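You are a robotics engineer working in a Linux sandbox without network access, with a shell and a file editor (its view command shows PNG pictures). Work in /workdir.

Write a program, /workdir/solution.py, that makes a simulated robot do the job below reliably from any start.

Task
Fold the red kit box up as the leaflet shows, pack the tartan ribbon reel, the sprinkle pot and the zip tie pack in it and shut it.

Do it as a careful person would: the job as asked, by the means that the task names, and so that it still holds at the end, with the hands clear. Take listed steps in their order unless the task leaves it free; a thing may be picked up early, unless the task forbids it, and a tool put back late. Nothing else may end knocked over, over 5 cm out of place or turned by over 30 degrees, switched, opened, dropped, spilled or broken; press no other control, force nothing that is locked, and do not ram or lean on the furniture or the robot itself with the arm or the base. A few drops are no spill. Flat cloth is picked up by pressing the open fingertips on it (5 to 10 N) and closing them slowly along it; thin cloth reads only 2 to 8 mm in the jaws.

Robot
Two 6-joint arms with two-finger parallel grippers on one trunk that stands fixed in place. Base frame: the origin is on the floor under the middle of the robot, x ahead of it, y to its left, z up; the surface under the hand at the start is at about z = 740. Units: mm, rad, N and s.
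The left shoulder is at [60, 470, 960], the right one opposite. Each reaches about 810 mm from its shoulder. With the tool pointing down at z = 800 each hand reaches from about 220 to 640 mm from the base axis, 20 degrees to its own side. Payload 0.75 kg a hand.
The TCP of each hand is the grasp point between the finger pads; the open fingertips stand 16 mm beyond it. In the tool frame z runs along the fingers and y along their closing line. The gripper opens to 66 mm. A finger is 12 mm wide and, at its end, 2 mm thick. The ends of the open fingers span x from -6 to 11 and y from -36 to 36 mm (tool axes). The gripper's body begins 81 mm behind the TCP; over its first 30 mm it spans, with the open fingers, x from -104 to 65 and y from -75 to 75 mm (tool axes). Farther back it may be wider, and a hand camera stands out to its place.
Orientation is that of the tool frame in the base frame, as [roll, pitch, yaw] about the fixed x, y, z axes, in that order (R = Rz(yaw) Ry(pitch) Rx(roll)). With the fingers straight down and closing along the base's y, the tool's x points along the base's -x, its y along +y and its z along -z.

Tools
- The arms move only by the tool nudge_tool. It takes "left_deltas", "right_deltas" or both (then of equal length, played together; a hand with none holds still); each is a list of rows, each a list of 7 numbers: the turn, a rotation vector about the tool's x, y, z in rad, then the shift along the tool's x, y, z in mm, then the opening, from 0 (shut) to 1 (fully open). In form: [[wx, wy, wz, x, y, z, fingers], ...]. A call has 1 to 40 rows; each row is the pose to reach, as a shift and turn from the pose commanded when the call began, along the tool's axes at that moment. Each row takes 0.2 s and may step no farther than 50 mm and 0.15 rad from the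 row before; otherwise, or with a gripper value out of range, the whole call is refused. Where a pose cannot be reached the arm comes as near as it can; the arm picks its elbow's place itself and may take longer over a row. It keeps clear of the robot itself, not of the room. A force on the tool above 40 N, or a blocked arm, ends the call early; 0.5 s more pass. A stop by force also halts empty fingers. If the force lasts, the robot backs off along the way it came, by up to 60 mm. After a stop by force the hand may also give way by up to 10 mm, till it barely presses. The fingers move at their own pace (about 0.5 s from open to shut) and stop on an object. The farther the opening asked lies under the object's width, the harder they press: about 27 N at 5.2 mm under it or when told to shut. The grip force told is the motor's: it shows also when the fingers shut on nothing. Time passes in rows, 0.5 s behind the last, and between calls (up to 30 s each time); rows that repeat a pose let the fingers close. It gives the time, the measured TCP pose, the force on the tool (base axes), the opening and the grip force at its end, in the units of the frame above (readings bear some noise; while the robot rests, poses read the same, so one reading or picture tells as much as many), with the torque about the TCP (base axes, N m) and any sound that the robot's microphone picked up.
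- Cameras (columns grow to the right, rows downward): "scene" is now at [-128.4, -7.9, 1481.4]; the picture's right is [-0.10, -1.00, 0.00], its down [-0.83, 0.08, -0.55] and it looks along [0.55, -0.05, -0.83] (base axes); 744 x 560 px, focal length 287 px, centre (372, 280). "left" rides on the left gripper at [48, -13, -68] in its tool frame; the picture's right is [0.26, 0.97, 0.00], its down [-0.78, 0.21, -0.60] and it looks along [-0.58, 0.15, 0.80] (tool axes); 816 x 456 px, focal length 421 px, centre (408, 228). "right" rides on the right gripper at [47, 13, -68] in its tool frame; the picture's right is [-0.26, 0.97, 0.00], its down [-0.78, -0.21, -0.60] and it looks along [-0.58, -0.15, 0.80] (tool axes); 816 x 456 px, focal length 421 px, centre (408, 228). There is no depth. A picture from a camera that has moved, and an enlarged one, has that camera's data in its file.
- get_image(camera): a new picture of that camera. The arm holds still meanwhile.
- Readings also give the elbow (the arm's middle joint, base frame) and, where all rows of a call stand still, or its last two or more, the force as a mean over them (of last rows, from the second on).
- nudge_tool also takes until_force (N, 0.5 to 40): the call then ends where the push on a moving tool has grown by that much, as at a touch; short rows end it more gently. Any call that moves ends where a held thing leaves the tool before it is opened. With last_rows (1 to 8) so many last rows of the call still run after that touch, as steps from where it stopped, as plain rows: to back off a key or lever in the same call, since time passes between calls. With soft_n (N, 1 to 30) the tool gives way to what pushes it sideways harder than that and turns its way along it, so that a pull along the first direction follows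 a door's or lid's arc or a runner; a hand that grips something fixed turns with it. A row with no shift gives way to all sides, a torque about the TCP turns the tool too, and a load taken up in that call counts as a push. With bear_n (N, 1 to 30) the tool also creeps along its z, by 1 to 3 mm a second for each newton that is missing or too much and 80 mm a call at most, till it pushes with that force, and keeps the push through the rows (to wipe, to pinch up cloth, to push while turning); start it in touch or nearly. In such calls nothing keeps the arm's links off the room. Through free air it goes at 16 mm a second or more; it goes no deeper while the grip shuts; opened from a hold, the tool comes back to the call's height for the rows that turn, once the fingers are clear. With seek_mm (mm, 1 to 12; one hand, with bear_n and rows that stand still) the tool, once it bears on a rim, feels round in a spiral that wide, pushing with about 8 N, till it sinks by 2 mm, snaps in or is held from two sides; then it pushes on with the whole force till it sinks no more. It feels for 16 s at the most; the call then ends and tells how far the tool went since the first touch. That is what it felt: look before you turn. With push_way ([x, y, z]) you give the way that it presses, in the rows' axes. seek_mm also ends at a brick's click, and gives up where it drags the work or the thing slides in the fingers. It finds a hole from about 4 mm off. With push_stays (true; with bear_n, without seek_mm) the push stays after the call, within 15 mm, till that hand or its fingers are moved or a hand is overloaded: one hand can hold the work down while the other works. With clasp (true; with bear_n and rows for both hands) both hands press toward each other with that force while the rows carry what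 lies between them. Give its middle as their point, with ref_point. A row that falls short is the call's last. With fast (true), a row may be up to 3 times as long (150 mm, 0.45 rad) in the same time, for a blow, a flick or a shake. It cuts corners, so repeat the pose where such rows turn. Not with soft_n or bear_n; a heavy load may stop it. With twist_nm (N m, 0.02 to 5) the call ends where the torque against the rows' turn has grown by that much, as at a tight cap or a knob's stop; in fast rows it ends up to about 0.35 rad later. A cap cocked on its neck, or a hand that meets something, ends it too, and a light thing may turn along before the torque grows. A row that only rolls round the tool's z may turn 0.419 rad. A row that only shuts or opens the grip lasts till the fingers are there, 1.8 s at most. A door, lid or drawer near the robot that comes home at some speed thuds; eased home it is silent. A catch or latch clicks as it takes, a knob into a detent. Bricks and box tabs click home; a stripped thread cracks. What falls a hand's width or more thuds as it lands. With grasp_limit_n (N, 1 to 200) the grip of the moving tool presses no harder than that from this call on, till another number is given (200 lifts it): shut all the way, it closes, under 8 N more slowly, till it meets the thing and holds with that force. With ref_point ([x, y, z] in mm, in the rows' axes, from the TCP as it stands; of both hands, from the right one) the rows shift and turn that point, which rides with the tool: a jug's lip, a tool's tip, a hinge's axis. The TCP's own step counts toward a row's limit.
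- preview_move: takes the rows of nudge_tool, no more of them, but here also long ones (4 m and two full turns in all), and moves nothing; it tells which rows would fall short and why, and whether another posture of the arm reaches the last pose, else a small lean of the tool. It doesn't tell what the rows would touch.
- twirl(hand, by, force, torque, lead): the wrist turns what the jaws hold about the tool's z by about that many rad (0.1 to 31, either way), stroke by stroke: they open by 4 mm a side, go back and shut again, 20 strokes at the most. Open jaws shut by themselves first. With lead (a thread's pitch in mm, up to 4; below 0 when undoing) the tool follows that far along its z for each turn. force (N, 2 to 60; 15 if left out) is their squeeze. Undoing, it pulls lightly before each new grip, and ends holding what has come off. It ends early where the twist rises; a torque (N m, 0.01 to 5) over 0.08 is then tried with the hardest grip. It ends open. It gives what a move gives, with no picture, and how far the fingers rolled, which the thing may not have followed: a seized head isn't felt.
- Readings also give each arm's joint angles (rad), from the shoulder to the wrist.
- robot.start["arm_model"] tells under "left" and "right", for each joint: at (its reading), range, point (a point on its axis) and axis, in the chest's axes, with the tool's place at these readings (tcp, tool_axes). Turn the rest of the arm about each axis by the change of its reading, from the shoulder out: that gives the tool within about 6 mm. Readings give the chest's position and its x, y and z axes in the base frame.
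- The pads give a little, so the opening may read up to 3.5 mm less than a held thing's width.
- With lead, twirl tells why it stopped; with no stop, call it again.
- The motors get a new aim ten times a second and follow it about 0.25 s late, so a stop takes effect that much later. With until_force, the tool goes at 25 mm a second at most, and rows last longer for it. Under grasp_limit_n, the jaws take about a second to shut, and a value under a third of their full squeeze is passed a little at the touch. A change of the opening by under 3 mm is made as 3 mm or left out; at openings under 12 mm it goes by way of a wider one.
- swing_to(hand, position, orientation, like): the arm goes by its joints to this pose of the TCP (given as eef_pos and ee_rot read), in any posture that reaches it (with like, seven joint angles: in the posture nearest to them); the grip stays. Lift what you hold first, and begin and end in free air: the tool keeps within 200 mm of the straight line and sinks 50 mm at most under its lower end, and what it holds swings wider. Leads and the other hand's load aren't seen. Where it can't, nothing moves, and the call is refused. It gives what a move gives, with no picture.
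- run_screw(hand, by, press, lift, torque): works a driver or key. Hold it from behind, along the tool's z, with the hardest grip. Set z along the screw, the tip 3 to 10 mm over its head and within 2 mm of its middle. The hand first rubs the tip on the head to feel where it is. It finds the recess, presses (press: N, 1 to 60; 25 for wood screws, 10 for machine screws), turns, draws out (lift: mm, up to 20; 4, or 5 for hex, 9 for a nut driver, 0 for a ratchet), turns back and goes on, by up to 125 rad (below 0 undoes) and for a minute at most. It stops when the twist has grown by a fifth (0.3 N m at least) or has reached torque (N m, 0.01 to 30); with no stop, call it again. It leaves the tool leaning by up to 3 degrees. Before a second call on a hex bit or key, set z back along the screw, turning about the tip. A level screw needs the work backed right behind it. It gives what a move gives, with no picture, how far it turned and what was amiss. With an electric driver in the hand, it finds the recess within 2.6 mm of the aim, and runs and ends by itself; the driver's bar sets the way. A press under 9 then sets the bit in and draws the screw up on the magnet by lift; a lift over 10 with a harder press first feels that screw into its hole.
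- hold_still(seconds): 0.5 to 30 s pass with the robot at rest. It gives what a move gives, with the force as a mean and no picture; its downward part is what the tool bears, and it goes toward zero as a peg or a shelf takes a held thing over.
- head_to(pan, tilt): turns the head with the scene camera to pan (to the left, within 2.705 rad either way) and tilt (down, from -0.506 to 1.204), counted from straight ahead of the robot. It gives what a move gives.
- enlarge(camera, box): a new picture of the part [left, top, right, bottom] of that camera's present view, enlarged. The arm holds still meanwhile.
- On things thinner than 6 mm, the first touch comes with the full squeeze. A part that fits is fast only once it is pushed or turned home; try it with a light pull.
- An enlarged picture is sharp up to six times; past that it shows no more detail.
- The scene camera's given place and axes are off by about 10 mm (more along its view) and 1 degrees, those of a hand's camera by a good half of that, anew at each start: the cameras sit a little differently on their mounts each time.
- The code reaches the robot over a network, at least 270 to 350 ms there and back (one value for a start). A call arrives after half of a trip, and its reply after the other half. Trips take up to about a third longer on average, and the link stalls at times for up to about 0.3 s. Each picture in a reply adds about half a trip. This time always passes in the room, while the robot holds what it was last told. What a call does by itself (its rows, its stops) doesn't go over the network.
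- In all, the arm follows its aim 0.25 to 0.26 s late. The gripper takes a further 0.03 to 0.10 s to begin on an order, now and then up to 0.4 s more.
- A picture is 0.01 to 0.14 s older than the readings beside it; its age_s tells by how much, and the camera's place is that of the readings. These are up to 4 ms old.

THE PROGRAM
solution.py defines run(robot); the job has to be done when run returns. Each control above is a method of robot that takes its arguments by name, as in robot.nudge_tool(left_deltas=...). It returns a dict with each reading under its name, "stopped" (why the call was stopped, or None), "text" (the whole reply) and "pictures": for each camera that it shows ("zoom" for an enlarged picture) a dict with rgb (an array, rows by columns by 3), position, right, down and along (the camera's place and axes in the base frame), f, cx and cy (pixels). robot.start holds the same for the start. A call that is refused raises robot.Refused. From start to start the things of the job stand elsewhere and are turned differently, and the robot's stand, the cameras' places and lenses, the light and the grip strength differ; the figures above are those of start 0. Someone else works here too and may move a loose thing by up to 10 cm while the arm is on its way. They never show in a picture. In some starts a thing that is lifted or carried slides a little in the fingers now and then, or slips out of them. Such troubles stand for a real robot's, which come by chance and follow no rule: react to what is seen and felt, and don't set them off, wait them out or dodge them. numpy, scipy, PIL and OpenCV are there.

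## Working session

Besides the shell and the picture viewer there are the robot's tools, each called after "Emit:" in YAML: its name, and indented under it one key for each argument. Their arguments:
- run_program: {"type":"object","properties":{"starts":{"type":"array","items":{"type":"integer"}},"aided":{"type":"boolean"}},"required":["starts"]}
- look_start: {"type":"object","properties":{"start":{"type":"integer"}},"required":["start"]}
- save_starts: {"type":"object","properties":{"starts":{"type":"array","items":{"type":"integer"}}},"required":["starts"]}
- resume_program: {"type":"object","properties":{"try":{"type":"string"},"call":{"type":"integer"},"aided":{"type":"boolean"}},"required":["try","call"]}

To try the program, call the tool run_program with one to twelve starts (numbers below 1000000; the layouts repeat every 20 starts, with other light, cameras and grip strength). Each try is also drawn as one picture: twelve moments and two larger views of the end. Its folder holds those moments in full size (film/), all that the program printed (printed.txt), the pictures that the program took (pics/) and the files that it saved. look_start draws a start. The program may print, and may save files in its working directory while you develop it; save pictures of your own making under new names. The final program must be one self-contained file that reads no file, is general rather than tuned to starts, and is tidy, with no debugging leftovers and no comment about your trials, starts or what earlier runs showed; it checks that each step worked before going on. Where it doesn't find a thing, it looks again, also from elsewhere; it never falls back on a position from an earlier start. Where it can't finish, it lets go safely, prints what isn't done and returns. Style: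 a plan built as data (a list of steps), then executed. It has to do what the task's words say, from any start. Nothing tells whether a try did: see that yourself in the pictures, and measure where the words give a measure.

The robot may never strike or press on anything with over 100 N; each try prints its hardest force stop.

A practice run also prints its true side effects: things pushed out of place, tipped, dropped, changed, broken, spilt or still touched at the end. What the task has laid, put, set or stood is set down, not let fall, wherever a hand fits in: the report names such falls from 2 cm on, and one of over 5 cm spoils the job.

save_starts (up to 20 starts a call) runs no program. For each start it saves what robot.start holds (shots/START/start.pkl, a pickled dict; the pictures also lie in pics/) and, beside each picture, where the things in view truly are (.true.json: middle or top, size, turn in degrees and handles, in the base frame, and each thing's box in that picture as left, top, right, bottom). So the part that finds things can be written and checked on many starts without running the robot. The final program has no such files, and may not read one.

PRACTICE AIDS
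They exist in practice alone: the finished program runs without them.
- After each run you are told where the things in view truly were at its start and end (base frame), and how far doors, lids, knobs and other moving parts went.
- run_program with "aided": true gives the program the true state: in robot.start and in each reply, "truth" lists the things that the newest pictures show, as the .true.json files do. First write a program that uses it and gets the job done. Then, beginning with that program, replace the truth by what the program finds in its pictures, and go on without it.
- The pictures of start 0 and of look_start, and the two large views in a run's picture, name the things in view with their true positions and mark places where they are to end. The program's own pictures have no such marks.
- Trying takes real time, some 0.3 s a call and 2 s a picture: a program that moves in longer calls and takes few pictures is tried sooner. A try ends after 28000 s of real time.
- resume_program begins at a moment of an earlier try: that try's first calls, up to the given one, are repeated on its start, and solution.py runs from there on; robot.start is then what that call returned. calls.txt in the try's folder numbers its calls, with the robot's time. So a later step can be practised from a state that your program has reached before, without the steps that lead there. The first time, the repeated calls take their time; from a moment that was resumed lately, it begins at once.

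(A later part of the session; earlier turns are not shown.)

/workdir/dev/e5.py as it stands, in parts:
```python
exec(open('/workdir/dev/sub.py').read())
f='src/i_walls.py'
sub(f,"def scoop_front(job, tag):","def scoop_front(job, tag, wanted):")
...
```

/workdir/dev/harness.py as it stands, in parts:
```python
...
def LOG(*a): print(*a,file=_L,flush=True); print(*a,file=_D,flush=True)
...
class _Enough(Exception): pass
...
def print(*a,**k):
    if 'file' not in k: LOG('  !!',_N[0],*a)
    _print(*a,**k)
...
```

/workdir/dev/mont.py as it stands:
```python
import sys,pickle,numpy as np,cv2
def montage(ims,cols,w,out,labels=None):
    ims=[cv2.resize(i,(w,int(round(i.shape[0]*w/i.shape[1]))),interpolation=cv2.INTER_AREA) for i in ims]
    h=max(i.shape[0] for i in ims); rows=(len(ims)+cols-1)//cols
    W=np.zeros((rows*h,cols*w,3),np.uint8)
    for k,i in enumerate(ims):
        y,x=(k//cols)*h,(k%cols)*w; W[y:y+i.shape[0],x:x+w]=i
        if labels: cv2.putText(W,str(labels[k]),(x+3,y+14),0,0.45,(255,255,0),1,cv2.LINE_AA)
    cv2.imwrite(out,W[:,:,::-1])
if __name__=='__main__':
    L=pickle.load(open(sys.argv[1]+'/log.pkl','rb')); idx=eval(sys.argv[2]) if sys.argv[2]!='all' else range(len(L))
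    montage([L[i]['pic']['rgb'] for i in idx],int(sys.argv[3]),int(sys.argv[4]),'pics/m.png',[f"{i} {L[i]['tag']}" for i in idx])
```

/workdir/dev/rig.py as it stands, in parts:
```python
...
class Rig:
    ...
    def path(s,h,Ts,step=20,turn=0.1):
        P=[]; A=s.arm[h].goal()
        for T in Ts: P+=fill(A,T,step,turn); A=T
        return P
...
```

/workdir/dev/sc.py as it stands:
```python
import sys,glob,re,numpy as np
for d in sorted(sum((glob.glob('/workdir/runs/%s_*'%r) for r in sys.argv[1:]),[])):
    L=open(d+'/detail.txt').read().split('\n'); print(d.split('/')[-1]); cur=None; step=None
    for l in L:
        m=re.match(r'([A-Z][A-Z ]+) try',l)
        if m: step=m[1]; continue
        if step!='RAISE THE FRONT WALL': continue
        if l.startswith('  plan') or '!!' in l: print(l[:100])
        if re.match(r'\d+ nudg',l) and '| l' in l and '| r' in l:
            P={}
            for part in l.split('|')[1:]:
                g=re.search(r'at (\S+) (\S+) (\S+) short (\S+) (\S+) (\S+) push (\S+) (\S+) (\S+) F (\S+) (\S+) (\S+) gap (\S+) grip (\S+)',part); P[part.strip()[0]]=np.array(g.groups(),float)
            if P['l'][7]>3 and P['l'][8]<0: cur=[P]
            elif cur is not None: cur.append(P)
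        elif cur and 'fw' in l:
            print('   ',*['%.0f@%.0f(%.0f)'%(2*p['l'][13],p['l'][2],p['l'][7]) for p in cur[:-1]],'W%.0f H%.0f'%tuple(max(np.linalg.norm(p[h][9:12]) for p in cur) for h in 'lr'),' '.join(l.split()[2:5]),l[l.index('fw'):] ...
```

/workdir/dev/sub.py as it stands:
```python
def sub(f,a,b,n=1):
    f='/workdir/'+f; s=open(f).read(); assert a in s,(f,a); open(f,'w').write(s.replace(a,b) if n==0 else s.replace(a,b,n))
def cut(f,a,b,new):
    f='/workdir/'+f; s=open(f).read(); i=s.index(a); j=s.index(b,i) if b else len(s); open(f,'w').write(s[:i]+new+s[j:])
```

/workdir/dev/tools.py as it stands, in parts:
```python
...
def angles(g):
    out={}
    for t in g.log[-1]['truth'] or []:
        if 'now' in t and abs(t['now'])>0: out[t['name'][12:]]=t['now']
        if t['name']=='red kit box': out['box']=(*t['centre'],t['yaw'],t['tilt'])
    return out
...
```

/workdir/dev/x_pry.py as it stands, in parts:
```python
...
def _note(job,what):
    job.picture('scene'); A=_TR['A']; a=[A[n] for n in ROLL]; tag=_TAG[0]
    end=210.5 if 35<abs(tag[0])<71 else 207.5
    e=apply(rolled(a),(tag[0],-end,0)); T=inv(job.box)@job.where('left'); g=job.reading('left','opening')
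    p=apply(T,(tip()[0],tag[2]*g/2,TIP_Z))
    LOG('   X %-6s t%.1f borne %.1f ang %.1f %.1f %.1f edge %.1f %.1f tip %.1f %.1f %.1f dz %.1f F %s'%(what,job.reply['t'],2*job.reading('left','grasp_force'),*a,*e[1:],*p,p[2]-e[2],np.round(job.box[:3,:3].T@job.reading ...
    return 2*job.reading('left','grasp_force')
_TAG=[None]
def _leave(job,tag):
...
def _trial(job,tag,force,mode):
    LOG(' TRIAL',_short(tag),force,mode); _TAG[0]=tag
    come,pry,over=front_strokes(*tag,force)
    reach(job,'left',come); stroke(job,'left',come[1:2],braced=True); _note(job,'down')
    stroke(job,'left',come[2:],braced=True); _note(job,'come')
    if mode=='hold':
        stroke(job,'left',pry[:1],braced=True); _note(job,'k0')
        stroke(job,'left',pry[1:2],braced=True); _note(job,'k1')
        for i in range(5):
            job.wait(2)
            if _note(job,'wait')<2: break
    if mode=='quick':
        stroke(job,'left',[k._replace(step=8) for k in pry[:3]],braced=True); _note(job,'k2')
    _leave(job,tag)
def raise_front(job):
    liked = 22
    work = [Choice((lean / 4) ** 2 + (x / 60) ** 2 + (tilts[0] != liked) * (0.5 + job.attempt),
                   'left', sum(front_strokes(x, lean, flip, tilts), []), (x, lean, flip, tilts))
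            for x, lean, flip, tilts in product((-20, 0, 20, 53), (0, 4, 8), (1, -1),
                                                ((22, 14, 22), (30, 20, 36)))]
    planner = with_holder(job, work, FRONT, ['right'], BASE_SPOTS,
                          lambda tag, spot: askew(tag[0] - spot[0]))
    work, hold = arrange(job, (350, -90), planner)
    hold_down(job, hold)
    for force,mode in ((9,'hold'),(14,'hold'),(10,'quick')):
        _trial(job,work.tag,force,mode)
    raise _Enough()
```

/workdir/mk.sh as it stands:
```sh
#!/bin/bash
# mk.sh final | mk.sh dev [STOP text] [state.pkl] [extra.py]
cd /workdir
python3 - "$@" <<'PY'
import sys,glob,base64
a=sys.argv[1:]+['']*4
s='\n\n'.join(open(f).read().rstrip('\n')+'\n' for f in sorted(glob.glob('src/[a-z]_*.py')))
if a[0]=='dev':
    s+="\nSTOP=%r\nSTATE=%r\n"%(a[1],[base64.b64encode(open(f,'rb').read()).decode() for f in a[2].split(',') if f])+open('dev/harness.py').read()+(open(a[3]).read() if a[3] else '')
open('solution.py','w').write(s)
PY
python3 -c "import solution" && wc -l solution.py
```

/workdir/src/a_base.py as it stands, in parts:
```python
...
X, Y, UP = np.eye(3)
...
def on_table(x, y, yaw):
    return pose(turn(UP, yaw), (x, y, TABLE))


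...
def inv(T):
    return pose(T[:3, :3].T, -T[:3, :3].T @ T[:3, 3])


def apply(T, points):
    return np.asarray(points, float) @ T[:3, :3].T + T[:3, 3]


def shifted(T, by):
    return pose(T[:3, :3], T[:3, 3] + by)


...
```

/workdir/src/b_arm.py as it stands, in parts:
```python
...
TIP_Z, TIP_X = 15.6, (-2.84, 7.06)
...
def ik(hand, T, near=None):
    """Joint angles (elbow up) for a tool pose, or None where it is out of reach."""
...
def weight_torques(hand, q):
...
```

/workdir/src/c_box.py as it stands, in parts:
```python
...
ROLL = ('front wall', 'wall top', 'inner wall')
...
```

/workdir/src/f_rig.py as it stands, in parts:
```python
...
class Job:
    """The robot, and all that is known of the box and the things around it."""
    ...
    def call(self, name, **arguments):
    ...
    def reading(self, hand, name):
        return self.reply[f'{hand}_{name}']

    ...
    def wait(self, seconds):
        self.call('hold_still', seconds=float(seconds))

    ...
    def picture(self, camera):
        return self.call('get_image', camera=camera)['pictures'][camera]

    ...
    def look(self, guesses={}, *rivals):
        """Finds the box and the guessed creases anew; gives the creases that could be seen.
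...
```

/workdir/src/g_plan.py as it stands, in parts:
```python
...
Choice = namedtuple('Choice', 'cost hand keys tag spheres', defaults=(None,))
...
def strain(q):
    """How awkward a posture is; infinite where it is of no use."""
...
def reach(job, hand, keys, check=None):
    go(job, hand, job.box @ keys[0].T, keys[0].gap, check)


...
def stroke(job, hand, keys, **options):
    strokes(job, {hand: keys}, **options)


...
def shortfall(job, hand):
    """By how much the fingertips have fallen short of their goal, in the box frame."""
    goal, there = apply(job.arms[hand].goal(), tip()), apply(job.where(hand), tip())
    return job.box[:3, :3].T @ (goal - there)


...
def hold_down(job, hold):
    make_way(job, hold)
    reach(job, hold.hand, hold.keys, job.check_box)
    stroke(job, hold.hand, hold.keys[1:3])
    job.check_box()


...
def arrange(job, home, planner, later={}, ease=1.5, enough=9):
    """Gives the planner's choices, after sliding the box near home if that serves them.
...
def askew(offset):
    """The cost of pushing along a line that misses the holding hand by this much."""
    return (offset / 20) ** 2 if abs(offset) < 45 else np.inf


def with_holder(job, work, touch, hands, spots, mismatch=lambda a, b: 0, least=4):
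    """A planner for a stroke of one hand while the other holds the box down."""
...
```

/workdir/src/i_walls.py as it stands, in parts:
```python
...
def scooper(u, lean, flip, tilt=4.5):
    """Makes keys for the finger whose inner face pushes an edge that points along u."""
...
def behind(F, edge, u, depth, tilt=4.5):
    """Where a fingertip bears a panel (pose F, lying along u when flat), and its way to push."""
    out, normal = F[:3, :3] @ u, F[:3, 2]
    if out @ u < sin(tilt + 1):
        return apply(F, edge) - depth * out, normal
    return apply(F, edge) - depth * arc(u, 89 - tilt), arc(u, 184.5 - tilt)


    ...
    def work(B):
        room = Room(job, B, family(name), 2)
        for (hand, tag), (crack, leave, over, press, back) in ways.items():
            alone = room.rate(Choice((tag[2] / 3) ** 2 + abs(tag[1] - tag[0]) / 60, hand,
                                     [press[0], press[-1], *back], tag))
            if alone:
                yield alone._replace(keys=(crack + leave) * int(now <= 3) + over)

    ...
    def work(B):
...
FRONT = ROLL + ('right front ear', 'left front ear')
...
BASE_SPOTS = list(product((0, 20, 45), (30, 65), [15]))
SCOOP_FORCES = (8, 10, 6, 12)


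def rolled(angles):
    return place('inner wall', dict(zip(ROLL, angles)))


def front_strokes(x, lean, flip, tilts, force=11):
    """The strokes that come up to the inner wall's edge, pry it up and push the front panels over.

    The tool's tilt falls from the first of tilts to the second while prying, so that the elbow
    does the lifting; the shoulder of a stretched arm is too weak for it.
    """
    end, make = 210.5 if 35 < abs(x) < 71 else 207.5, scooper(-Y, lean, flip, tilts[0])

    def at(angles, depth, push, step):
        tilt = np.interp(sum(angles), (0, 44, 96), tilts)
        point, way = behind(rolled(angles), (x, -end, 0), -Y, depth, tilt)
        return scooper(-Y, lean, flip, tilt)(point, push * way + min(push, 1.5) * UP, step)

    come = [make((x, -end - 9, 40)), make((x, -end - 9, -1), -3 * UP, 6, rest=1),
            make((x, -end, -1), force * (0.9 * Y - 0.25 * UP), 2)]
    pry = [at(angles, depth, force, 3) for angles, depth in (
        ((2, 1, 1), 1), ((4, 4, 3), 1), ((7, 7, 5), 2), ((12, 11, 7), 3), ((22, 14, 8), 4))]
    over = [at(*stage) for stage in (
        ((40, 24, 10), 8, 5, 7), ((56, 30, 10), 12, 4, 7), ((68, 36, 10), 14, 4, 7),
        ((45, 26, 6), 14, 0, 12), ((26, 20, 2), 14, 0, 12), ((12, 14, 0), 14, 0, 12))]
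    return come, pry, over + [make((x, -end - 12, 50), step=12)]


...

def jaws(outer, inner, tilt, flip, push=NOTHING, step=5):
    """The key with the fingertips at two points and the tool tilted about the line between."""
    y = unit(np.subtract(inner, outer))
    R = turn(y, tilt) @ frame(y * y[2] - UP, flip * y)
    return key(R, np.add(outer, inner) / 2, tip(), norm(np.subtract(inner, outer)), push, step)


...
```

Emit:
resume_program:
  try: "107_start139"
  call: 196
  aided: true

```text
start 139: the program ran to its end; ended at 575 s after 54 calls; force stops 0; side effects: kit box is still touched; picture: runs/134_start139/film.png
truly, at the start (base frame, mm): red kit box middle [439.0, -287.0, 741.0], turned 179.0 degrees; tartan ribbon reel middle [375.0, 73.0, 756.0], turned -87.0 degrees; red kit box inside top [439.0, -289.0, 743.0], turned 179.0 degrees; sprinkle pot middle [460.0, 77.0, 757.0], turned -87.0 degrees; zip tie pack middle [544.0, 81.0, 754.0], turned -87.0 degrees; trims tray middle [465.0, 77.0, 746.0], turned -87.0 degrees; red kit box inner wall middle [444.0, -103.0, 741.0], turned to 0.0 degrees (shut 90.0, open 0.0); red kit box right side middle [317.0, -284.0, 741.0], turned to 0.0 degrees (shut 90.0, open 0.0); red kit box right front ear middle [320.0, -156.0, 741.0], turned to -0.0 degrees (shut 90.0, open 0.0); red kit box front wall middle [442.0, -160.0, 741.0], turned to -0.0 degrees (shut 90.0, open 0.0); red kit box wall top middle [443.0, -131.0, 741.0], turned to -0.0 degrees (shut 90.0, open 0.0); towel middle [530.0, 283.0, 761.0], its own corners [[664.0, 297.0, 742.0], [591.0, 345.0, 741.0], [395.0, 219.0, 763.0], [521.0, 298.0, 783.0]], 21% lying open; red kit box right back ear middle [314.0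, -411.0, 741.0], turned to 0.0 degrees (shut 90.0, open 0.0); red kit box back wall middle [436.0, -414.0, 741.0], turned to -0.0 degrees (shut 90.0, open 0.0); red kit box left side middle [561.0, -290.0, 741.0], turned to 0.0 degrees (shut 90.0, open 0.0); red kit box left front ear middle [564.0, -163.0, 741.0], turned to -0.0 degrees (shut 90.0, open 0.0)
truly, at the end (base frame, mm): red kit box middle [353.0, -235.0, 741.0], turned -180.0 degrees; tartan ribbon reel middle [375.0, 73.0, 756.0], turned -87.0 degrees; red kit box inside top [353.0, -236.0, 743.0], turned -180.0 degrees; sprinkle pot middle [460.0, 77.0, 757.0], turned -87.0 degrees; zip tie pack middle [544.0, 81.0, 754.0], turned -87.0 degrees; red kit box right side middle [256.0, -235.0, 767.0], turned to 88.7 degrees (shut 90.0, open 0.0); red kit box inner wall middle [352.0, -50.0, 742.0], turned to -0.2 degrees (shut 90.0, open 0.0); red kit box right back ear middle [285.0, -335.0, 768.0], turned to 85.5 degrees (shut 90.0, open 0.0); red kit box wall top middle [352.0, -78.0, 742.0], turned to -0.2 degrees (shut 90.0, open 0.0); red kit box back wall middle [353.0, -362.0, 741.0], turned to 0.0 degrees (shut 90.0, open 0.0); red kit box right front ear middle [284.0, -135.0, 768.0], turned to 85.7 degrees (shut 90.0, open 0.0); red kit box front wall middle [352.0, -107.0, 742.0], turned to 0.5 degrees (shut 90.0, open 0.0); red kit box left side middle [448.0, -234.0, 767.0], turned to 91.9 degrees (shut 90.0, open 0.0); red kit box left front ear middle [419.0, -134.0, 766.0], turned to 85.6 degrees (shut 90.0, open 0.0); trims tray middle [465.0, 77.0, 746.0], turned -87.0 degrees; red kit box lid middle [354.0, -484.0, 742.0], turned to -0.0 degrees (shut 90.0, open 0.0)
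truly, parts that move: red kit box inner wall turns from 90 (shut) to 0 (open) degrees: 0 at the start, -0.2 to 8.8 on the way, -0.2 at the end; red kit box right side turns from 90 (shut) to 0 (open) degrees: 0 at the start, 0 to 88.7 on the way, 88.7 at the end; red kit box right front ear turns from 90 (shut) to 0 (open) degrees: -0 at the start, -0 to 85.8 on the way, 85.7 at the end; red kit box front wall turns from 90 (shut) to 0 (open) degrees: -0 at the start, -0 to 1.7 on the way, 0.5 at the end; red kit box wall top turns from 90 (shut) to 0 (open) degrees: -0 at the start, -0.2 to 8.7 on the way, -0.2 at the end; red kit box right back ear turns from 90 (shut) to 0 (open) degrees: 0 at the start, 0 to 85.5 on the way, 85.5 at the end; red kit box back wall turns from 90 (shut) to 0 (open) degrees: -0 at the start, -0 to -0 on the way, 0 at the end; red kit box left side turns from 90 (shut) to 0 (open) degrees: 0 at the start, 0 to 91.9 on the way, 91.9 at the end
```

```bash
cd /workdir && cat $(ls -d runs/* | tail -1)/log.txt
```

```text
RAISE THE FRONT WALL try 0 call 197 t 493
  slide 197 387 -233 179.6 -> 350 -234 179.6 ['r(0,30)']
  look 201 387 -233 179.7 err -0.9 -0.5 0.2 
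  look 205 356 -235 180.9 err -0.8 -0.4 0.2 
  look 207 352 -234 181.1 err -0.9 -0.5 0.2 
  plan 208 l 1.7 (53,0,1,(30,20,36)) r 1.3 (20,30) cpu 2.2
  look 210 351 -234 181.1 err -0.9 -0.6 0.3 
  look 213 351 -234 181.1 err -0.9 -0.6 0.3 
 TRIAL (53,0,1,(30,20,36)) 9 hold
   X down   t530.5 borne 3.6 ang 0.0 0.1 0.1 edge -210.5 0.2 tip 55.5 -222.2 0.0 dz -0.2 F [  6. -14.  16.]
   X come   t532.8 borne 8.4 ang -0.0 0.0 -0.0 edge -210.5 0.0 tip 56.3 -210.3 -0.2 dz -0.2 F [  7. -24.  11.]
   X k0     t534.5 borne 11.2 ang 1.7 1.3 1.0 edge -210.4 5.4 tip 56.0 -209.8 5.3 dz -0.2 F [  3. -13.  -7.]
   X k1     t536.3 borne 12.2 ang 1.7 6.7 6.6 edge -209.1 15.8 tip 55.6 -208.1 14.8 dz -1.0 F [  3. -14.  -6.]
   X wait   t539.6 borne 12.4 ang 0.7 8.7 8.8 edge -208.3 17.8 tip 55.2 -207.2 17.9 dz 0.1 F [  2. -14.  -5.]
   X wait   t542.8 borne 0.2 ang 0.3 -0.2 -0.1 edge -210.5 0.3 tip 55.4 -197.1 28.8 dz 28.5 F [-1.  1. -5.]
  look 228 352 -235 180.9 err -0.7 -0.3 0.2 fw=-1/0 wt=1/-0
 TRIAL (53,0,1,(30,20,36)) 14 hold
   X down   t549.7 borne 3.4 ang 0.3 -0.2 -0.1 edge -210.5 0.3 tip 54.3 -221.8 0.2 dz -0.1 F [  6. -13.  16.]
   X come   t552.2 borne 12.6 ang 0.2 -0.2 -0.1 edge -210.5 0.1 tip 56.3 -209.9 -0.0 dz -0.1 F [  7. -26.  11.]
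   X k0     t554.4 borne 18.6 ang 1.7 0.5 0.3 edge -210.5 4.0 tip 55.0 -209.5 4.1 dz 0.1 F [  4. -21.  -8.]
   X k1     t556.5 borne 0.0 ang 0.0 -0.0 -0.0 edge -210.5 0.0 tip 55.2 -188.6 36.4 dz 36.4 F [-1. -1. -6.]
   X wait   t559.7 borne 0.2 ang 0.0 -0.0 -0.0 edge -210.5 0.0 tip 54.5 -186.5 39.3 dz 39.3 F [-0.  0. -6.]
  look 241 352 -235 180.6 err -0.4 -0.2 0.3 fw=-1/0 wt=2/-0
 TRIAL (53,0,1,(30,20,36)) 10 quick
   X down   t566.7 borne 1.6 ang 0.0 -0.0 -0.0 edge -210.5 0.0 tip 54.5 -223.1 -0.3 dz -0.3 F [  6. -15.  13.]
   X come   t568.9 borne 9.0 ang 0.0 -0.0 -0.0 edge -210.5 0.0 tip 55.6 -210.0 -0.3 dz -0.3 F [ 10. -25.  11.]
   X k2     t571.6 borne 0.2 ang 0.5 -0.2 -0.2 edge -210.5 0.6 tip 55.2 -190.4 39.0 dz 38.4 F [ 1.  0. -5.]
  look 250 352 -235 180.5 err -0.5 -0.4 0.2 fw=-1/0 wt=1/-0
END 250 t 574 cpu 4
```

```bash
cd /workdir && python3 - <<'E'
import sys; sys.path.insert(0,'dev')
from sub import *
f='dev/x_pry.py'
sub(f,"    job.picture('scene'); A=_TR['A'];","""    tag=_TAG[0]; M=inv(job.arms['left'].mount); c=apply(M,(TIP_X[1],tag[2]*31.5,TIP_Z)); px=np.array([408,228])+421*c[:2]/c[2]
    r=job.call('enlarge',camera='left',box=np.round(np.r_[px-(68,38),px+(68,38)]).astype(int).tolist()); _PICS.append(cv2.putText(cv2.resize(r['pictures']['zoom']['rgb'],(476,266)),'%d %s'%(len(_PICS),what),(5,20),0,0.7,(0,255,0),2))
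    A=_TR['A'];""")
sub(f,"_TAG=[None]","_TAG=[None]; _PICS=[]")
sub(f,"job.wait(2)","job.wait(0.5)")
sub(f,"for i in range(5):","for i in range(8):")
sub(f,"((9,'hold'),(14,'hold'),(10,'quick'))","((9,'hold'),)")
sub(f,"    raise _Enough()","""    P=_PICS+[np.zeros_like(_PICS[0])]*(-len(_PICS)%3); cv2.imwrite('mont.png',np.vstack([np.hstack(P[i:i+3]) for i in range(0,len(P),3)])[...,::-1])
    raise _Enough()""")
E
./mk.sh dev "tuck" $(cat dev/front_states) dev/x_pry.py
```

```text
2572 solution.py
```

Emit:
resume_program:
  try: "107_start139"
  call: 196
  aided: true

```text
start 139: the program ran to its end; ended at 550 s after 40 calls; force stops 0; side effects: kit box is still touched; picture: runs/135_start139/film.png
truly, at the start (base frame, mm): red kit box middle [439.0, -287.0, 741.0], turned 179.0 degrees; tartan ribbon reel middle [375.0, 73.0, 756.0], turned -87.0 degrees; red kit box inside top [439.0, -289.0, 743.0], turned 179.0 degrees; sprinkle pot middle [460.0, 77.0, 757.0], turned -87.0 degrees; zip tie pack middle [544.0, 81.0, 754.0], turned -87.0 degrees; trims tray middle [465.0, 77.0, 746.0], turned -87.0 degrees; red kit box inner wall middle [444.0, -103.0, 741.0], turned to 0.0 degrees (shut 90.0, open 0.0); red kit box right side middle [317.0, -284.0, 741.0], turned to 0.0 degrees (shut 90.0, open 0.0); red kit box right front ear middle [320.0, -156.0, 741.0], turned to -0.0 degrees (shut 90.0, open 0.0); red kit box front wall middle [442.0, -160.0, 741.0], turned to -0.0 degrees (shut 90.0, open 0.0); red kit box wall top middle [443.0, -131.0, 741.0], turned to -0.0 degrees (shut 90.0, open 0.0); towel middle [530.0, 283.0, 761.0], its own corners [[664.0, 297.0, 742.0], [591.0, 345.0, 741.0], [395.0, 219.0, 763.0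], [521.0, 298.0, 783.0]], 21% lying open; red kit box right back ear middle [314.0, -411.0, 741.0], turned to 0.0 degrees (shut 90.0, open 0.0); red kit box back wall middle [436.0, -414.0, 741.0], turned to -0.0 degrees (shut 90.0, open 0.0); red kit box left side middle [561.0, -290.0, 741.0], turned to 0.0 degrees (shut 90.0, open 0.0); red kit box left front ear middle [564.0, -163.0, 741.0], turned to -0.0 degrees (shut 90.0, open 0.0)
truly, at the end (base frame, mm): red kit box middle [353.0, -235.0, 741.0], turned -179.0 degrees; tartan ribbon reel middle [375.0, 73.0, 756.0], turned -87.0 degrees; red kit box inside top [353.0, -237.0, 743.0], turned -179.0 degrees; sprinkle pot middle [460.0, 77.0, 757.0], turned -87.0 degrees; zip tie pack middle [544.0, 81.0, 754.0], turned -87.0 degrees; red kit box right side middle [256.0, -236.0, 767.0], turned to 88.7 degrees (shut 90.0, open 0.0); red kit box inner wall middle [351.0, -50.0, 742.0], turned to -0.2 degrees (shut 90.0, open 0.0); red kit box right back ear middle [285.0, -336.0, 768.0], turned to 85.5 degrees (shut 90.0, open 0.0); red kit box wall top middle [351.0, -79.0, 742.0], turned to -0.2 degrees (shut 90.0, open 0.0); red kit box back wall middle [354.0, -362.0, 741.0], turned to 0.0 degrees (shut 90.0, open 0.0); red kit box right front ear middle [284.0, -135.0, 768.0], turned to 85.7 degrees (shut 90.0, open 0.0); red kit box front wall middle [352.0, -108.0, 742.0], turned to 0.4 degrees (shut 90.0, open 0.0); red kit box left side middle [449.0, -234.0, 767.0], turned to 91.9 degrees (shut 90.0, open 0.0); red kit box left front ear middle [418.0, -134.0, 766.0], turned to 85.6 degrees (shut 90.0, open 0.0); trims tray middle [465.0, 77.0, 746.0], turned -87.0 degrees; red kit box lid middle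 [356.0, -484.0, 742.0], turned to -0.0 degrees (shut 90.0, open 0.0)
truly, parts that move: red kit box inner wall turns from 90 (shut) to 0 (open) degrees: 0 at the start, -0.2 to 10.6 on the way, -0.2 at the end; red kit box right side turns from 90 (shut) to 0 (open) degrees: 0 at the start, 0 to 88.7 on the way, 88.7 at the end; red kit box right front ear turns from 90 (shut) to 0 (open) degrees: -0 at the start, -0 to 85.8 on the way, 85.7 at the end; red kit box front wall turns from 90 (shut) to 0 (open) degrees: -0 at the start, -0 to 1.8 on the way, 0.4 at the end; red kit box wall top turns from 90 (shut) to 0 (open) degrees: -0 at the start, -0.2 to 10.6 on the way, -0.2 at the end; red kit box right back ear turns from 90 (shut) to 0 (open) degrees: 0 at the start, 0 to 85.5 on the way, 85.5 at the end; red kit box back wall turns from 90 (shut) to 0 (open) degrees: -0 at the start, -0 to -0 on the way, 0 at the end; red kit box left side turns from 90 (shut) to 0 (open) degrees: 0 at the start, 0 to 91.9 on the way, 91.9 at the end
```

```bash
cd /workdir && D=$(ls -d runs/* | tail -1); grep -E "X |TRIAL|Trace|Error" $D/log.txt; cp $D/mont.png /tmp/mont.png
```

```text
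 TRIAL (53,0,1,(30,20,36)) 9 hold
   X down   t530.6 borne 2.6 ang 0.0 0.1 0.1 edge -210.5 0.2 tip 56.3 -221.3 0.0 dz -0.1 F [  5. -12.  15.]
   X come   t532.9 borne 9.0 ang -0.0 -0.0 0.0 edge -210.5 0.0 tip 56.3 -210.1 -0.3 dz -0.3 F [  8. -22.  11.]
   X k0     t534.6 borne 9.4 ang 1.8 2.0 1.8 edge -210.4 7.0 tip 55.9 -209.7 6.1 dz -0.9 F [  2. -11.  -7.]
   X k1     t536.5 borne 11.6 ang 1.8 6.5 6.4 edge -209.1 15.6 tip 55.1 -208.1 15.0 dz -0.6 F [  3. -14.  -6.]
   X wait   t538.2 borne 12.0 ang 1.7 7.2 7.1 edge -208.8 16.7 tip 54.8 -207.7 16.6 dz -0.1 F [  3. -13.  -4.]
   X wait   t540.0 borne 9.6 ang 1.5 8.3 8.2 edge -208.3 18.3 tip 54.6 -206.9 18.6 dz 0.3 F [  2. -11.  -5.]
   X wait   t541.8 borne 13.6 ang 1.4 8.9 8.9 edge -208.0 19.3 tip 54.3 -206.3 19.3 dz 0.0 F [  3. -13.  -3.]
   X wait   t543.5 borne 12.2 ang 0.9 9.9 9.9 edge -207.6 20.2 tip 54.3 -205.9 20.4 dz 0.2 F [  2. -13.  -4.]
   X wait   t545.3 borne 11.8 ang 0.4 -0.2 -0.2 edge -210.5 0.4 tip 54.1 -205.5 21.4 dz 21.0 F [  3. -13.  -2.]
   X wait   t547.0 borne 0.2 ang 0.4 -0.2 -0.2 edge -210.5 0.4 tip 55.2 -196.7 28.7 dz 28.3 F [-2.  1. -5.]
```

View /tmp/mont.png

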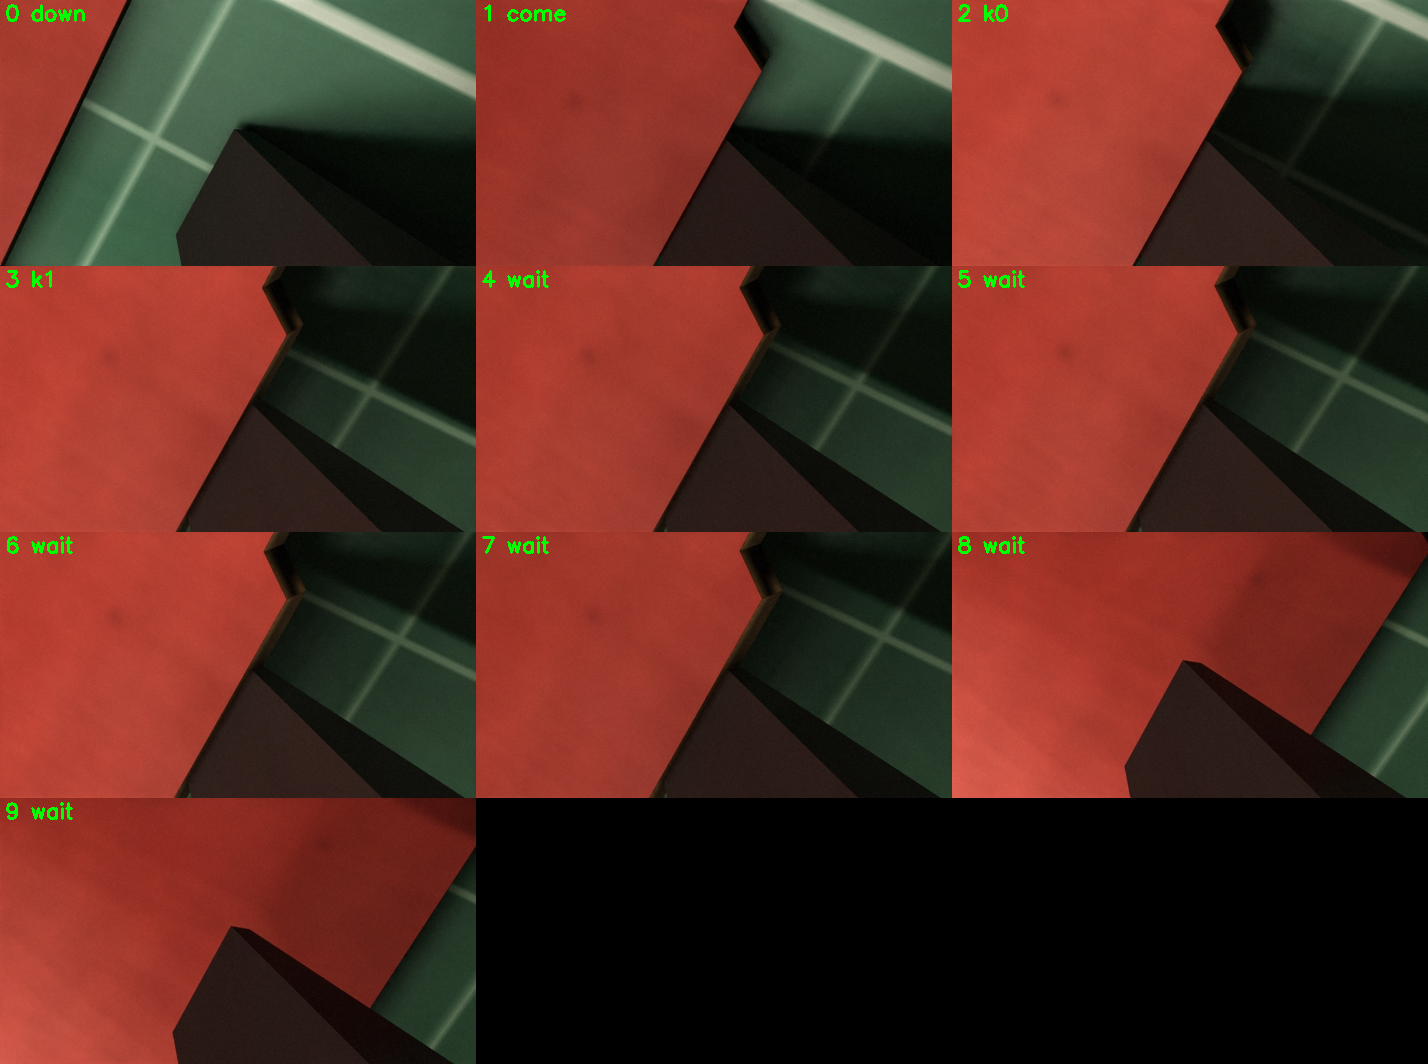

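```bash
cd /workdir && python3 - <<'E'
import sys; sys.path.insert(0,'dev')
from sub import *
f='dev/x_pry.py'
cut(f,"    tag=_TAG[0]; M=inv","    A=_TR['A'];","    job.picture('scene')\n")
sub(f,"    if mode=='quick':","""    if mode=='keys':
        for n,k in enumerate(pry):
            stroke(job,'left',[k],braced=True)
            if _note(job,'k%d'%n)<2: break
    if mode=='quick':""")
cut(f,"    for force,mode in","    raise _Enough()","""    x,lean,flip,_=work.tag
    for force,tilts,lean in ((9,(5,-4,0),0),(9,(12,2,0),0),(6,(5,-4,0),0),(12,(5,-4,0),12)):
        _trial(job,(x,lean,flip,tilts),force,'keys')
        if sum(_TR['A'][n] for n in ROLL)>2.5: break
""")
E
./mk.sh dev "tuck" $(cat dev/front_states) dev/x_pry.py
```

```text
2576 solution.py
```

Emit:
resume_program:
  try: "107_start139"
  call: 196
  aided: true

```text
start 139: the program ran to its end; ended at 560 s after 39 calls; force stops 0; side effects: none; picture: runs/136_start139/film.png
truly, at the start (base frame, mm): red kit box middle [439.0, -287.0, 741.0], turned 179.0 degrees; tartan ribbon reel middle [375.0, 73.0, 756.0], turned -87.0 degrees; red kit box inside top [439.0, -289.0, 743.0], turned 179.0 degrees; sprinkle pot middle [460.0, 77.0, 757.0], turned -87.0 degrees; zip tie pack middle [544.0, 81.0, 754.0], turned -87.0 degrees; trims tray middle [465.0, 77.0, 746.0], turned -87.0 degrees; red kit box inner wall middle [444.0, -103.0, 741.0], turned to 0.0 degrees (shut 90.0, open 0.0); red kit box right side middle [317.0, -284.0, 741.0], turned to 0.0 degrees (shut 90.0, open 0.0); red kit box right front ear middle [320.0, -156.0, 741.0], turned to -0.0 degrees (shut 90.0, open 0.0); red kit box front wall middle [442.0, -160.0, 741.0], turned to -0.0 degrees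 (shut 90.0, open 0.0); red kit box wall top middle [443.0, -131.0, 741.0], turned to -0.0 degrees (shut 90.0, open 0.0); towel middle [530.0, 283.0, 761.0], its own corners [[664.0, 297.0, 742.0], [591.0, 345.0, 741.0], [395.0, 219.0, 763.0], [521.0, 298.0, 783.0]], 21% lying open; red kit box right back ear middle [314.0, -411.0, 741.0], turned to 0.0 degrees (shut 90.0, open 0.0); red kit box back wall middle [436.0, -414.0, 741.0], turned to -0.0 degrees (shut 90.0, open 0.0); red kit box left side middle [561.0, -290.0, 741.0], turned to 0.0 degrees (shut 90.0, open 0.0); red kit box left front ear middle [564.0, -163.0, 741.0], turned to -0.0 degrees (shut 90.0, open 0.0)
truly, at the end (base frame, mm): red kit box middle [350.0, -233.0, 742.0], turned -179.0 degrees; tartan ribbon reel middle [375.0, 73.0, 756.0], turned -87.0 degrees; red kit box inside top [350.0, -235.0, 743.0], turned -179.0 degrees; sprinkle pot middle [460.0, 77.0, 757.0], turned -87.0 degrees; zip tie pack middle [544.0, 81.0, 754.0], turned -87.0 degrees; red kit box lid flap middle [357.0, -600.0, 742.0], turned to 0.0 degrees (shut 90.0, open 0.0); red kit box lid middle [355.0, -483.0, 741.0], turned to -0.0 degrees (shut 90.0, open 0.0); red kit box right lid wing middle [243.0, -488.0, 742.0], turned to 0.0 degrees (shut 90.0, open 0.0); red kit box left lid wing middle [467.0, -484.0, 742.0], turned to 0.0 degrees (shut 90.0, open 0.0); red kit box right back ear middle [283.0, -335.0, 768.0], turned to 85.5 degrees (shut 90.0, open 0.0); red kit box back wall middle [353.0, -361.0, 741.0], turned to -0.0 degrees (shut 90.0, open 0.0); red kit box left back ear middle [419.0, -331.0, 766.0], turned to 88.7 degrees (shut 90.0, open 0.0); towel middle [530.0, 283.0, 761.0], its own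 corners [[664.0, 297.0, 742.0], [591.0, 345.0, 741.0], [395.0, 219.0, 763.0], [521.0, 298.0, 783.0]], 21% lying open; red kit box right side middle [253.0, -235.0, 767.0], turned to 88.7 degrees (shut 90.0, open 0.0); red kit box left side middle [446.0, -232.0, 767.0], turned to 91.5 degrees (shut 90.0, open 0.0); red t-shirt middle [574.0, -853.0, 772.0], its own corners (two of the hem, then the upper outer ends) [[570.0, -774.0, 741.0], [578.0, -846.0, 741.0], [476.0, -902.0, 741.0], [651.0, -798.0, 741.0]], the middle of its top edge [551.0, -937.0, 745.0], 21% lying open
truly, parts that move: red kit box inner wall turns from 90 (shut) to 0 (open) degrees: 0 at the start, -1.2 to 14.4 on the way, -1.2 at the end; red kit box right side turns from 90 (shut) to 0 (open) degrees: 0 at the start, 0 to 88.7 on the way, 88.7 at the end; red kit box right front ear turns from 90 (shut) to 0 (open) degrees: -0 at the start, -0 to 85.8 on the way, 85.7 at the end; red kit box front wall turns from 90 (shut) to 0 (open) degrees: -0 at the start, -0 to 8.6 on the way, 0.7 at the end; red kit box wall top turns from 90 (shut) to 0 (open) degrees: -0 at the start, -0 to 15.4 on the way, 0.2 at the end; red kit box right back ear turns from 90 (shut) to 0 (open) degrees: 0 at the start, 0 to 85.5 on the way, 85.5 at the end; red kit box back wall turns from 90 (shut) to 0 (open) degrees: -0 at the start, -0 to -0 on the way, -0 at the end; red kit box left side turns from 90 (shut) to 0 (open) degrees: 0 at the start, 0 to 91.9 on the way, 91.5 at the end
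Trying to raise the front wall: the left hand does not reach.
NOT DONE raise the front wall
```

```bash
cd /workdir && D=$(ls -d runs/* | tail -1); grep -E "X |TRIAL|Trace|Error|!!|fw" $D/log.txt
```

```text
 TRIAL (53,0,1,(5,-4,0)) 9 keys
   X down   t530.2 borne 2.6 ang 0.0 0.1 0.1 edge -210.5 0.2 tip 56.5 -223.1 -1.6 dz -1.7 F [ 4. -9. 11.]
   X come   t532.4 borne 9.4 ang 0.0 0.0 -0.0 edge -210.5 0.0 tip 57.0 -210.7 -1.7 dz -1.7 F [  8. -25.   6.]
   X k0     t534.2 borne 11.4 ang 2.6 0.6 0.3 edge -210.4 5.8 tip 56.9 -210.4 4.3 dz -1.5 F [  6. -21.   3.]
   X k1     t536.1 borne 13.4 ang 3.0 6.4 6.0 edge -208.9 17.4 tip 56.8 -208.9 15.9 dz -1.5 F [ 10. -31.   4.]
   X k2     t537.9 borne 11.0 ang 4.1 11.5 11.1 edge -205.4 28.6 tip 56.9 -205.4 27.0 dz -1.6 F [ 10. -30.   4.]
   X k3     t540.2 borne 9.8 ang 8.6 15.4 14.4 edge -199.2 42.4 tip 56.9 -199.3 41.0 dz -1.4 F [ 10. -28.   4.]
  !! 226 Trying to raise the front wall: the left hand does not reach.
  look 233 349 -234 181.2 err -0.9 -0.6 0.2 fw=-0/1 wt=0/0
  !! 233 NOT DONE raise the front wall
```

```bash
cd /workdir; cat dev/ld.py | head -20; cat > /tmp/q.py <<'E'
import sys; sys.path.insert(0,'/workdir/dev')
exec(open('/workdir/dev/ld.py').read())
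np.set_printoptions(suppress=True,precision=2,linewidth=200)
for B in (on_table(351,-234,181),on_table(349,-243,180),on_table(357,-139,180)):
  print(B[:2,3])
  for x,lean,tilts in ((53,0,(30,20,36)),(53,0,(22,14,22)),(53,0,(5,-4,0)),(53,12,(5,-2,0)),(53,24,(5,-2,0)),(53,32,(5,-2,0)),(53,24,(5,5,0)),(53,24,(12,6,0)),(20,24,(5,-2,0)),(0,0,(5,-2,0))):
    for flip in (1,-1):
      come,pry,over=front_strokes(x,lean,flip,tilts)
      qs=[ik('left',B@k.T) for k in come[2:]+pry[2:]]
      if flip==1: print(x,lean,tilts[:2],'q2',np.array([q[1] if q is not None else np.nan for q in qs]),'q3',np.array([q[2] if q is not None else np.nan for q in qs]),'load',np.array([weight_torques('left',q)[1] if q is not None else np.nan for q in qs]).round(1),end=' ')
      print('%.1f'%max(strain(q) for q in qs),end=' ' if flip==1 else '\n')
E
python3 /tmp/q.py
```

```text
import os,glob,pickle,time,sys,json
os.chdir('/workdir')
for _f in sorted(glob.glob('src/[a-y]_*.py')): exec(compile(open(_f).read(),_f,'exec'))
np.set_printoptions(suppress=True,linewidth=200,precision=2)
sys.path.insert(0,'dev')
from mont import montage
def tname(n): return n[12:].replace('lid flap','flap').replace('lid wing','wing')
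def ab(n): return ''.join(w[0] for w in n.split())
def truth_state(truth,A,B):
    A=dict(A); T={tname(t['name']):t for t in truth if t['name'].startswith('red kit box')}
    for n,t in T.items():
        if 'now' in t: A[n]=t['now']
    ns=[n for n in T if n in FLAT and 'wing' not in n and 'ear' not in n]
    P=np.array([apply(place(n,A),PANELS[n].hinge) for n in ns]+[[0,0,1.5]]*('' in T)); Q=np.array([T[n]['pivot'] for n in ns]+([T['']['centre']] if '' in T else []))
    if len(P)>1: B=on_table(*least_squares(lambda x:(apply(on_table(*x),P)-Q)[:,:2].ravel(),[*B[:2,3],heading(B)]).x)
    return A,B,[n for n in T if n in FLAT]
def draw(v,camera,A,reach=3):
    im=np.uint8(v.rgb).copy(); im[v.hidden>0,2]+=60; e=v.edges(camera,A); _,good,shown=v.profiles(e,reach)
    for p,g,s in zip(e.pixel,good.any(1),shown): cv2.circle(im,(int(p[0]),int(p[1])),1,(0,255,0) if g else (255,255,0) if s else (0,128,255),-1)
    return im
[ 351. -234.]
53 0 (30, 20) q2 [0.75 0.74 0.74 0.77] q3 [1.53 1.44 1.36 1.22] load [ 9.3  9.5  9.7 10. ] 0.2 0.3
53 0 (22, 14) q2 [0.8  0.8  0.81 0.84] q3 [1.39 1.3  1.22 1.08] load [ 9.7  9.9 10.  10.3] 0.1 0.1
53 0 (5, -4) q2 [0.99 1.03 1.08  nan] q3 [0.99 0.83 0.68  nan] load [10.5 10.8 11.   nan] inf inf
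53 12 (5, -2) q2 [0.94 0.95 0.98 1.05] q3 [1.11 1.   0.9  0.69] load [10.3 10.5 10.7 10.9] 3.0 2.7
53 24 (5, -2) q2 [0.92 0.92 0.94 0.99] q3 [1.19 1.1  1.02 0.85] load [10.2 10.3 10.5 10.7] 1.4 1.3
53 32 (5, -2) q2 [0.93 0.92 0.94 0.98] q3 [1.23 1.15 1.07 0.92] load [10.1 10.2 10.4 10.6] 0.9 0.9
53 24 (5, 5) q2 [0.92 0.88 0.88 0.88] q3 [1.19 1.18 1.14 1.05] load [10.2 10.2 10.2 10.4] 0.2 0.2
53 24 (12, 6) q2 [0.84 0.83 0.84 0.87] q3 [1.35 1.27 1.21 1.08] load [ 9.8  9.9 10.1 10.3] 0.1 0.1
20 24 (5, -2) q2 [0.96 0.97 0.99 1.06] q3 [1.1  1.   0.91 0.72] load [10.4 10.6 10.7 11. ] 2.8 2.6
0 0 (5, -2) q2 [1.12 1.18  nan  nan] q3 [0.72 0.52  nan  nan] load [11.  11.2  nan  nan] inf inf
[ 349. -243.]
53 0 (30, 20) q2 [0.78 0.76 0.77 0.8 ] q3 [1.49 1.39 1.31 1.17] load [ 9.5  9.7  9.8 10.1] 0.1 0.2
53 0 (22, 14) q2 [0.83 0.82 0.84 0.88] q3 [1.34 1.25 1.17 1.02] load [ 9.9 10.  10.2 10.5] 0.3 0.2
53 0 (5, -4) q2 [1.02 1.07 1.14  nan] q3 [0.92 0.74 0.56  nan] load [10.7 10.9 11.1  nan] inf inf
53 12 (5, -2) q2 [0.96 0.98 1.01 1.11] q3 [1.05 0.94 0.83 0.58] load [10.5 10.6 10.8 11.1] 4.7 4.2
53 24 (5, -2) q2 [0.94 0.95 0.97 1.03] q3 [1.15 1.05 0.96 0.78] load [10.3 10.4 10.6 10.9] 2.1 2.0
53 32 (5, -2) q2 [0.95 0.95 0.96 1.01] q3 [1.18 1.1  1.02 0.86] load [10.2 10.3 10.5 10.8] 1.4 1.4
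53 24 (5, 5) q2 [0.94 0.91 0.9  0.91] q3 [1.15 1.13 1.09 1.  ] load [10.3 10.3 10.3 10.5] 0.4 0.3
53 24 (12, 6) q2 [0.86 0.85 0.86 0.9 ] q3 [1.3  1.23 1.16 1.03] load [ 9.9 10.1 10.2 10.5] 0.3 0.2
20 24 (5, -2) q2 [0.99 1.   1.03 1.11] q3 [1.05 0.94 0.84 0.62] load [10.5 10.7 10.8 11.1] 4.1 3.9
0 0 (5, -2) q2 [1.18  nan  nan  nan] q3 [0.6 nan nan nan] load [11.2  nan  nan  nan] inf inf
[ 357. -139.]
53 0 (30, 20) q2 [0.59 0.55 0.54 0.54] q3 [1.89 1.82 1.76 1.67] load [8.  8.1 8.2 8.4] 0.7 inf
53 0 (22, 14) q2 [0.61 0.58 0.58 0.58] q3 [1.78 1.72 1.66 1.57] load [8.3 8.4 8.5 8.7] 0.1 0.2
53 0 (5, -4) q2 [0.73 0.73 0.74 0.77] q3 [1.52 1.43 1.36 1.24] load [9.1 9.2 9.4 9.7] 0.0 0.0
53 12 (5, -2) q2 [0.69 0.67 0.67 0.69] q3 [1.62 1.55 1.49 1.39] load [8.8 8.9 9.  9.3] 0.0 0.0
53 24 (5, -2) q2 [0.68 0.66 0.65 0.67] q3 [1.7  1.64 1.58 1.49] load [8.6 8.7 8.8 9. ] 0.0 0.0
53 32 (5, -2) q2 [0.69 0.66 0.66 0.67] q3 [1.73 1.68 1.63 1.54] load [8.5 8.6 8.7 8.9] 0.0 0.0
53 24 (5, 5) q2 [0.68 0.63 0.61 0.6 ] q3 [1.7  1.69 1.66 1.61] load [8.6 8.5 8.6 8.7] 0.0 0.0
53 24 (12, 6) q2 [0.63 0.59 0.59 0.59] q3 [1.8  1.75 1.71 1.62] load [8.2 8.3 8.4 8.6] 0.2 0.2
20 24 (5, -2) q2 [0.71 0.7  0.7  0.71] q3 [1.62 1.56 1.51 1.41] load [8.9 9.  9.1 9.3] 0.0 0.0
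0 0 (5, -2) q2 [0.82 0.81 0.82 0.85] q3 [1.34 1.26 1.2  1.07] load [ 9.7  9.8  9.9 10.1] 0.1 0.1
```

```bash
cd /workdir && python3 - <<'E'
import sys; sys.path.insert(0,'dev')
from sub import *
f='src/i_walls.py'
sub(f,"SCOOP_FORCES = (8, 10, 6, 12)\n","")
cut(f,"def front_strokes(","def jaws(",'''def front_strokes(x, lean, flip, tilts, force=10):
    """The strokes that come up to the inner wall's edge, pry it up, and let it down or push it over.

    The tool's tilt falls from the first of tilts to the second while prying, so that the elbow
    does the lifting; the shoulder of a stretched arm is too weak for it.
    """
    end, make = 210.5 if 35 < abs(x) < 71 else 207.5, scooper(-Y, lean, flip, tilts[0])

    def at(angles, depth, push, step):
        tilt = np.interp(sum(angles), (0, 44, 96), tilts)
        point, way = behind(rolled(angles), (x, -end, 0), -Y, depth, tilt)
        return scooper(-Y, lean, flip, tilt)(point, push * way + min(push, 1.5) * UP, step)

    come = [make((x, -end - 9, 40)), make((x, -end - 9, -1), -3 * UP, 6, rest=1),
            make((x, -end, -1), force * (Y - 0.25 * UP), 2)]
    stages = ((2, 1, 1), 1), ((4, 4, 3), 1), ((7, 7, 5), 2), ((12, 11, 7), 3), ((22, 14, 8), 4)
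    pry = [at(*stage, force, 3) for stage in stages]
    down = [at(*stage, 4, 7) for stage in stages[3:0:-1]] + [make((x, -end - 9, 12)), come[0]]
    over = [at(*stage) for stage in (
        ((40, 24, 10), 8, 5, 7), ((56, 30, 10), 12, 4, 7), ((68, 36, 10), 14, 4, 7),
        ((45, 26, 6), 14, 0, 12), ((26, 20, 2), 14, 0, 12), ((12, 14, 0), 14, 0, 12))]
    return come, pry, down, over + [make((x, -end - 12, 50), step=12)]


def pry_front(job, tag, wanted):
    """Between the keys of the prying, the force on the jaws tells how hard the finger bears."""
    (come, pry, *_), force = front_strokes(*tag, wanted), wanted
    reach(job, 'left', come)
    stroke(job, 'left', come[1:], braced=True)
    for n in range(len(pry)):
        k, lag = front_strokes(*tag, force)[1][n], max(0, shortfall(job, 'left')[2])
        stroke(job, 'left', [k._replace(T=shifted(k.T, lag * UP))], braced=True)
        borne = 2 * job.reading('left', 'grasp_force')
        force = force + np.clip(0.7 * (wanted - borne), -3, 2) if borne > 2.5 else 5


def front_is_up(job):
    return job.angles['front wall'] + job.angles['wall top'] > 20


def raise_front(job):
    """An upright finger holds the edge best and cracks the creases; a tilted one gets under it."""
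    work = []
    for x, lean, flip, (cost, upright), tilted in product(
            (-20, 0, 20, 53), (0, 12, 24), (1, -1), ((0, (5, -2, 0)), (3, (14, 7, 0))),
            ((22, 14, 22), (30, 20, 36))):
        crack, scoop = (x, lean, flip, upright), (x, lean, flip, tilted)
        keys = sum(front_strokes(*crack)[:2], []) + sum(front_strokes(*scoop), [])
        work.append(Choice(cost + (lean / 20) ** 2 + (x / 60) ** 2 + tilted[0] / 16, 'left', keys,
                           (x, crack, scoop)))
    planner = with_holder(job, work, FRONT, ['right'], BASE_SPOTS,
                          lambda tag, spot: askew(tag[0] - spot[0]))
    work, hold = arrange(job, (350, -90), planner)
    hold_down(job, hold)
    _, crack, scoop = work.tag
    for force in (10, 12, 9):
        pry_front(job, crack, force)
        stroke(job, 'left', front_strokes(*crack)[2], braced=True)
        job.look()
        pry_front(job, scoop, 9)
        stroke(job, 'left', front_strokes(*scoop)[3], braced=True)
        job.look({'front wall': (0, 45), 'wall top': (0, 24)})
        if front_is_up(job):
            break


''')
f='dev/sc.py'
sub(f,"elif cur and 'fw' in l:","elif cur and l.startswith('  look'):")
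sub(f,"l[l.index('fw'):]","' '.join(l.split()[9:])")
E
cat > dev/x_onetry.py <<'E'

TRIES=1
_lk0=Job.look
def _lk1(self,guesses={},*a,**k):
    r=_lk0(self,guesses,*a,**k); LOG('   true',*['%.1f'%_TR['A'][n] for n in ROLL]); return r
Job.look=_lk1
E
sed -i "s/if l.startswith('  plan') or '!!' in l: print(l\[:100\])/if l.startswith('  plan') or '!!' in l or l.startswith('   true') and sum(abs(float(v)) for v in l.split()[1:])>0.5: print(l[:120])/" dev/sc.py
./mk.sh dev "tuck" $(cat dev/front_states) dev/x_onetry.py
```

```text
2541 solution.py
```

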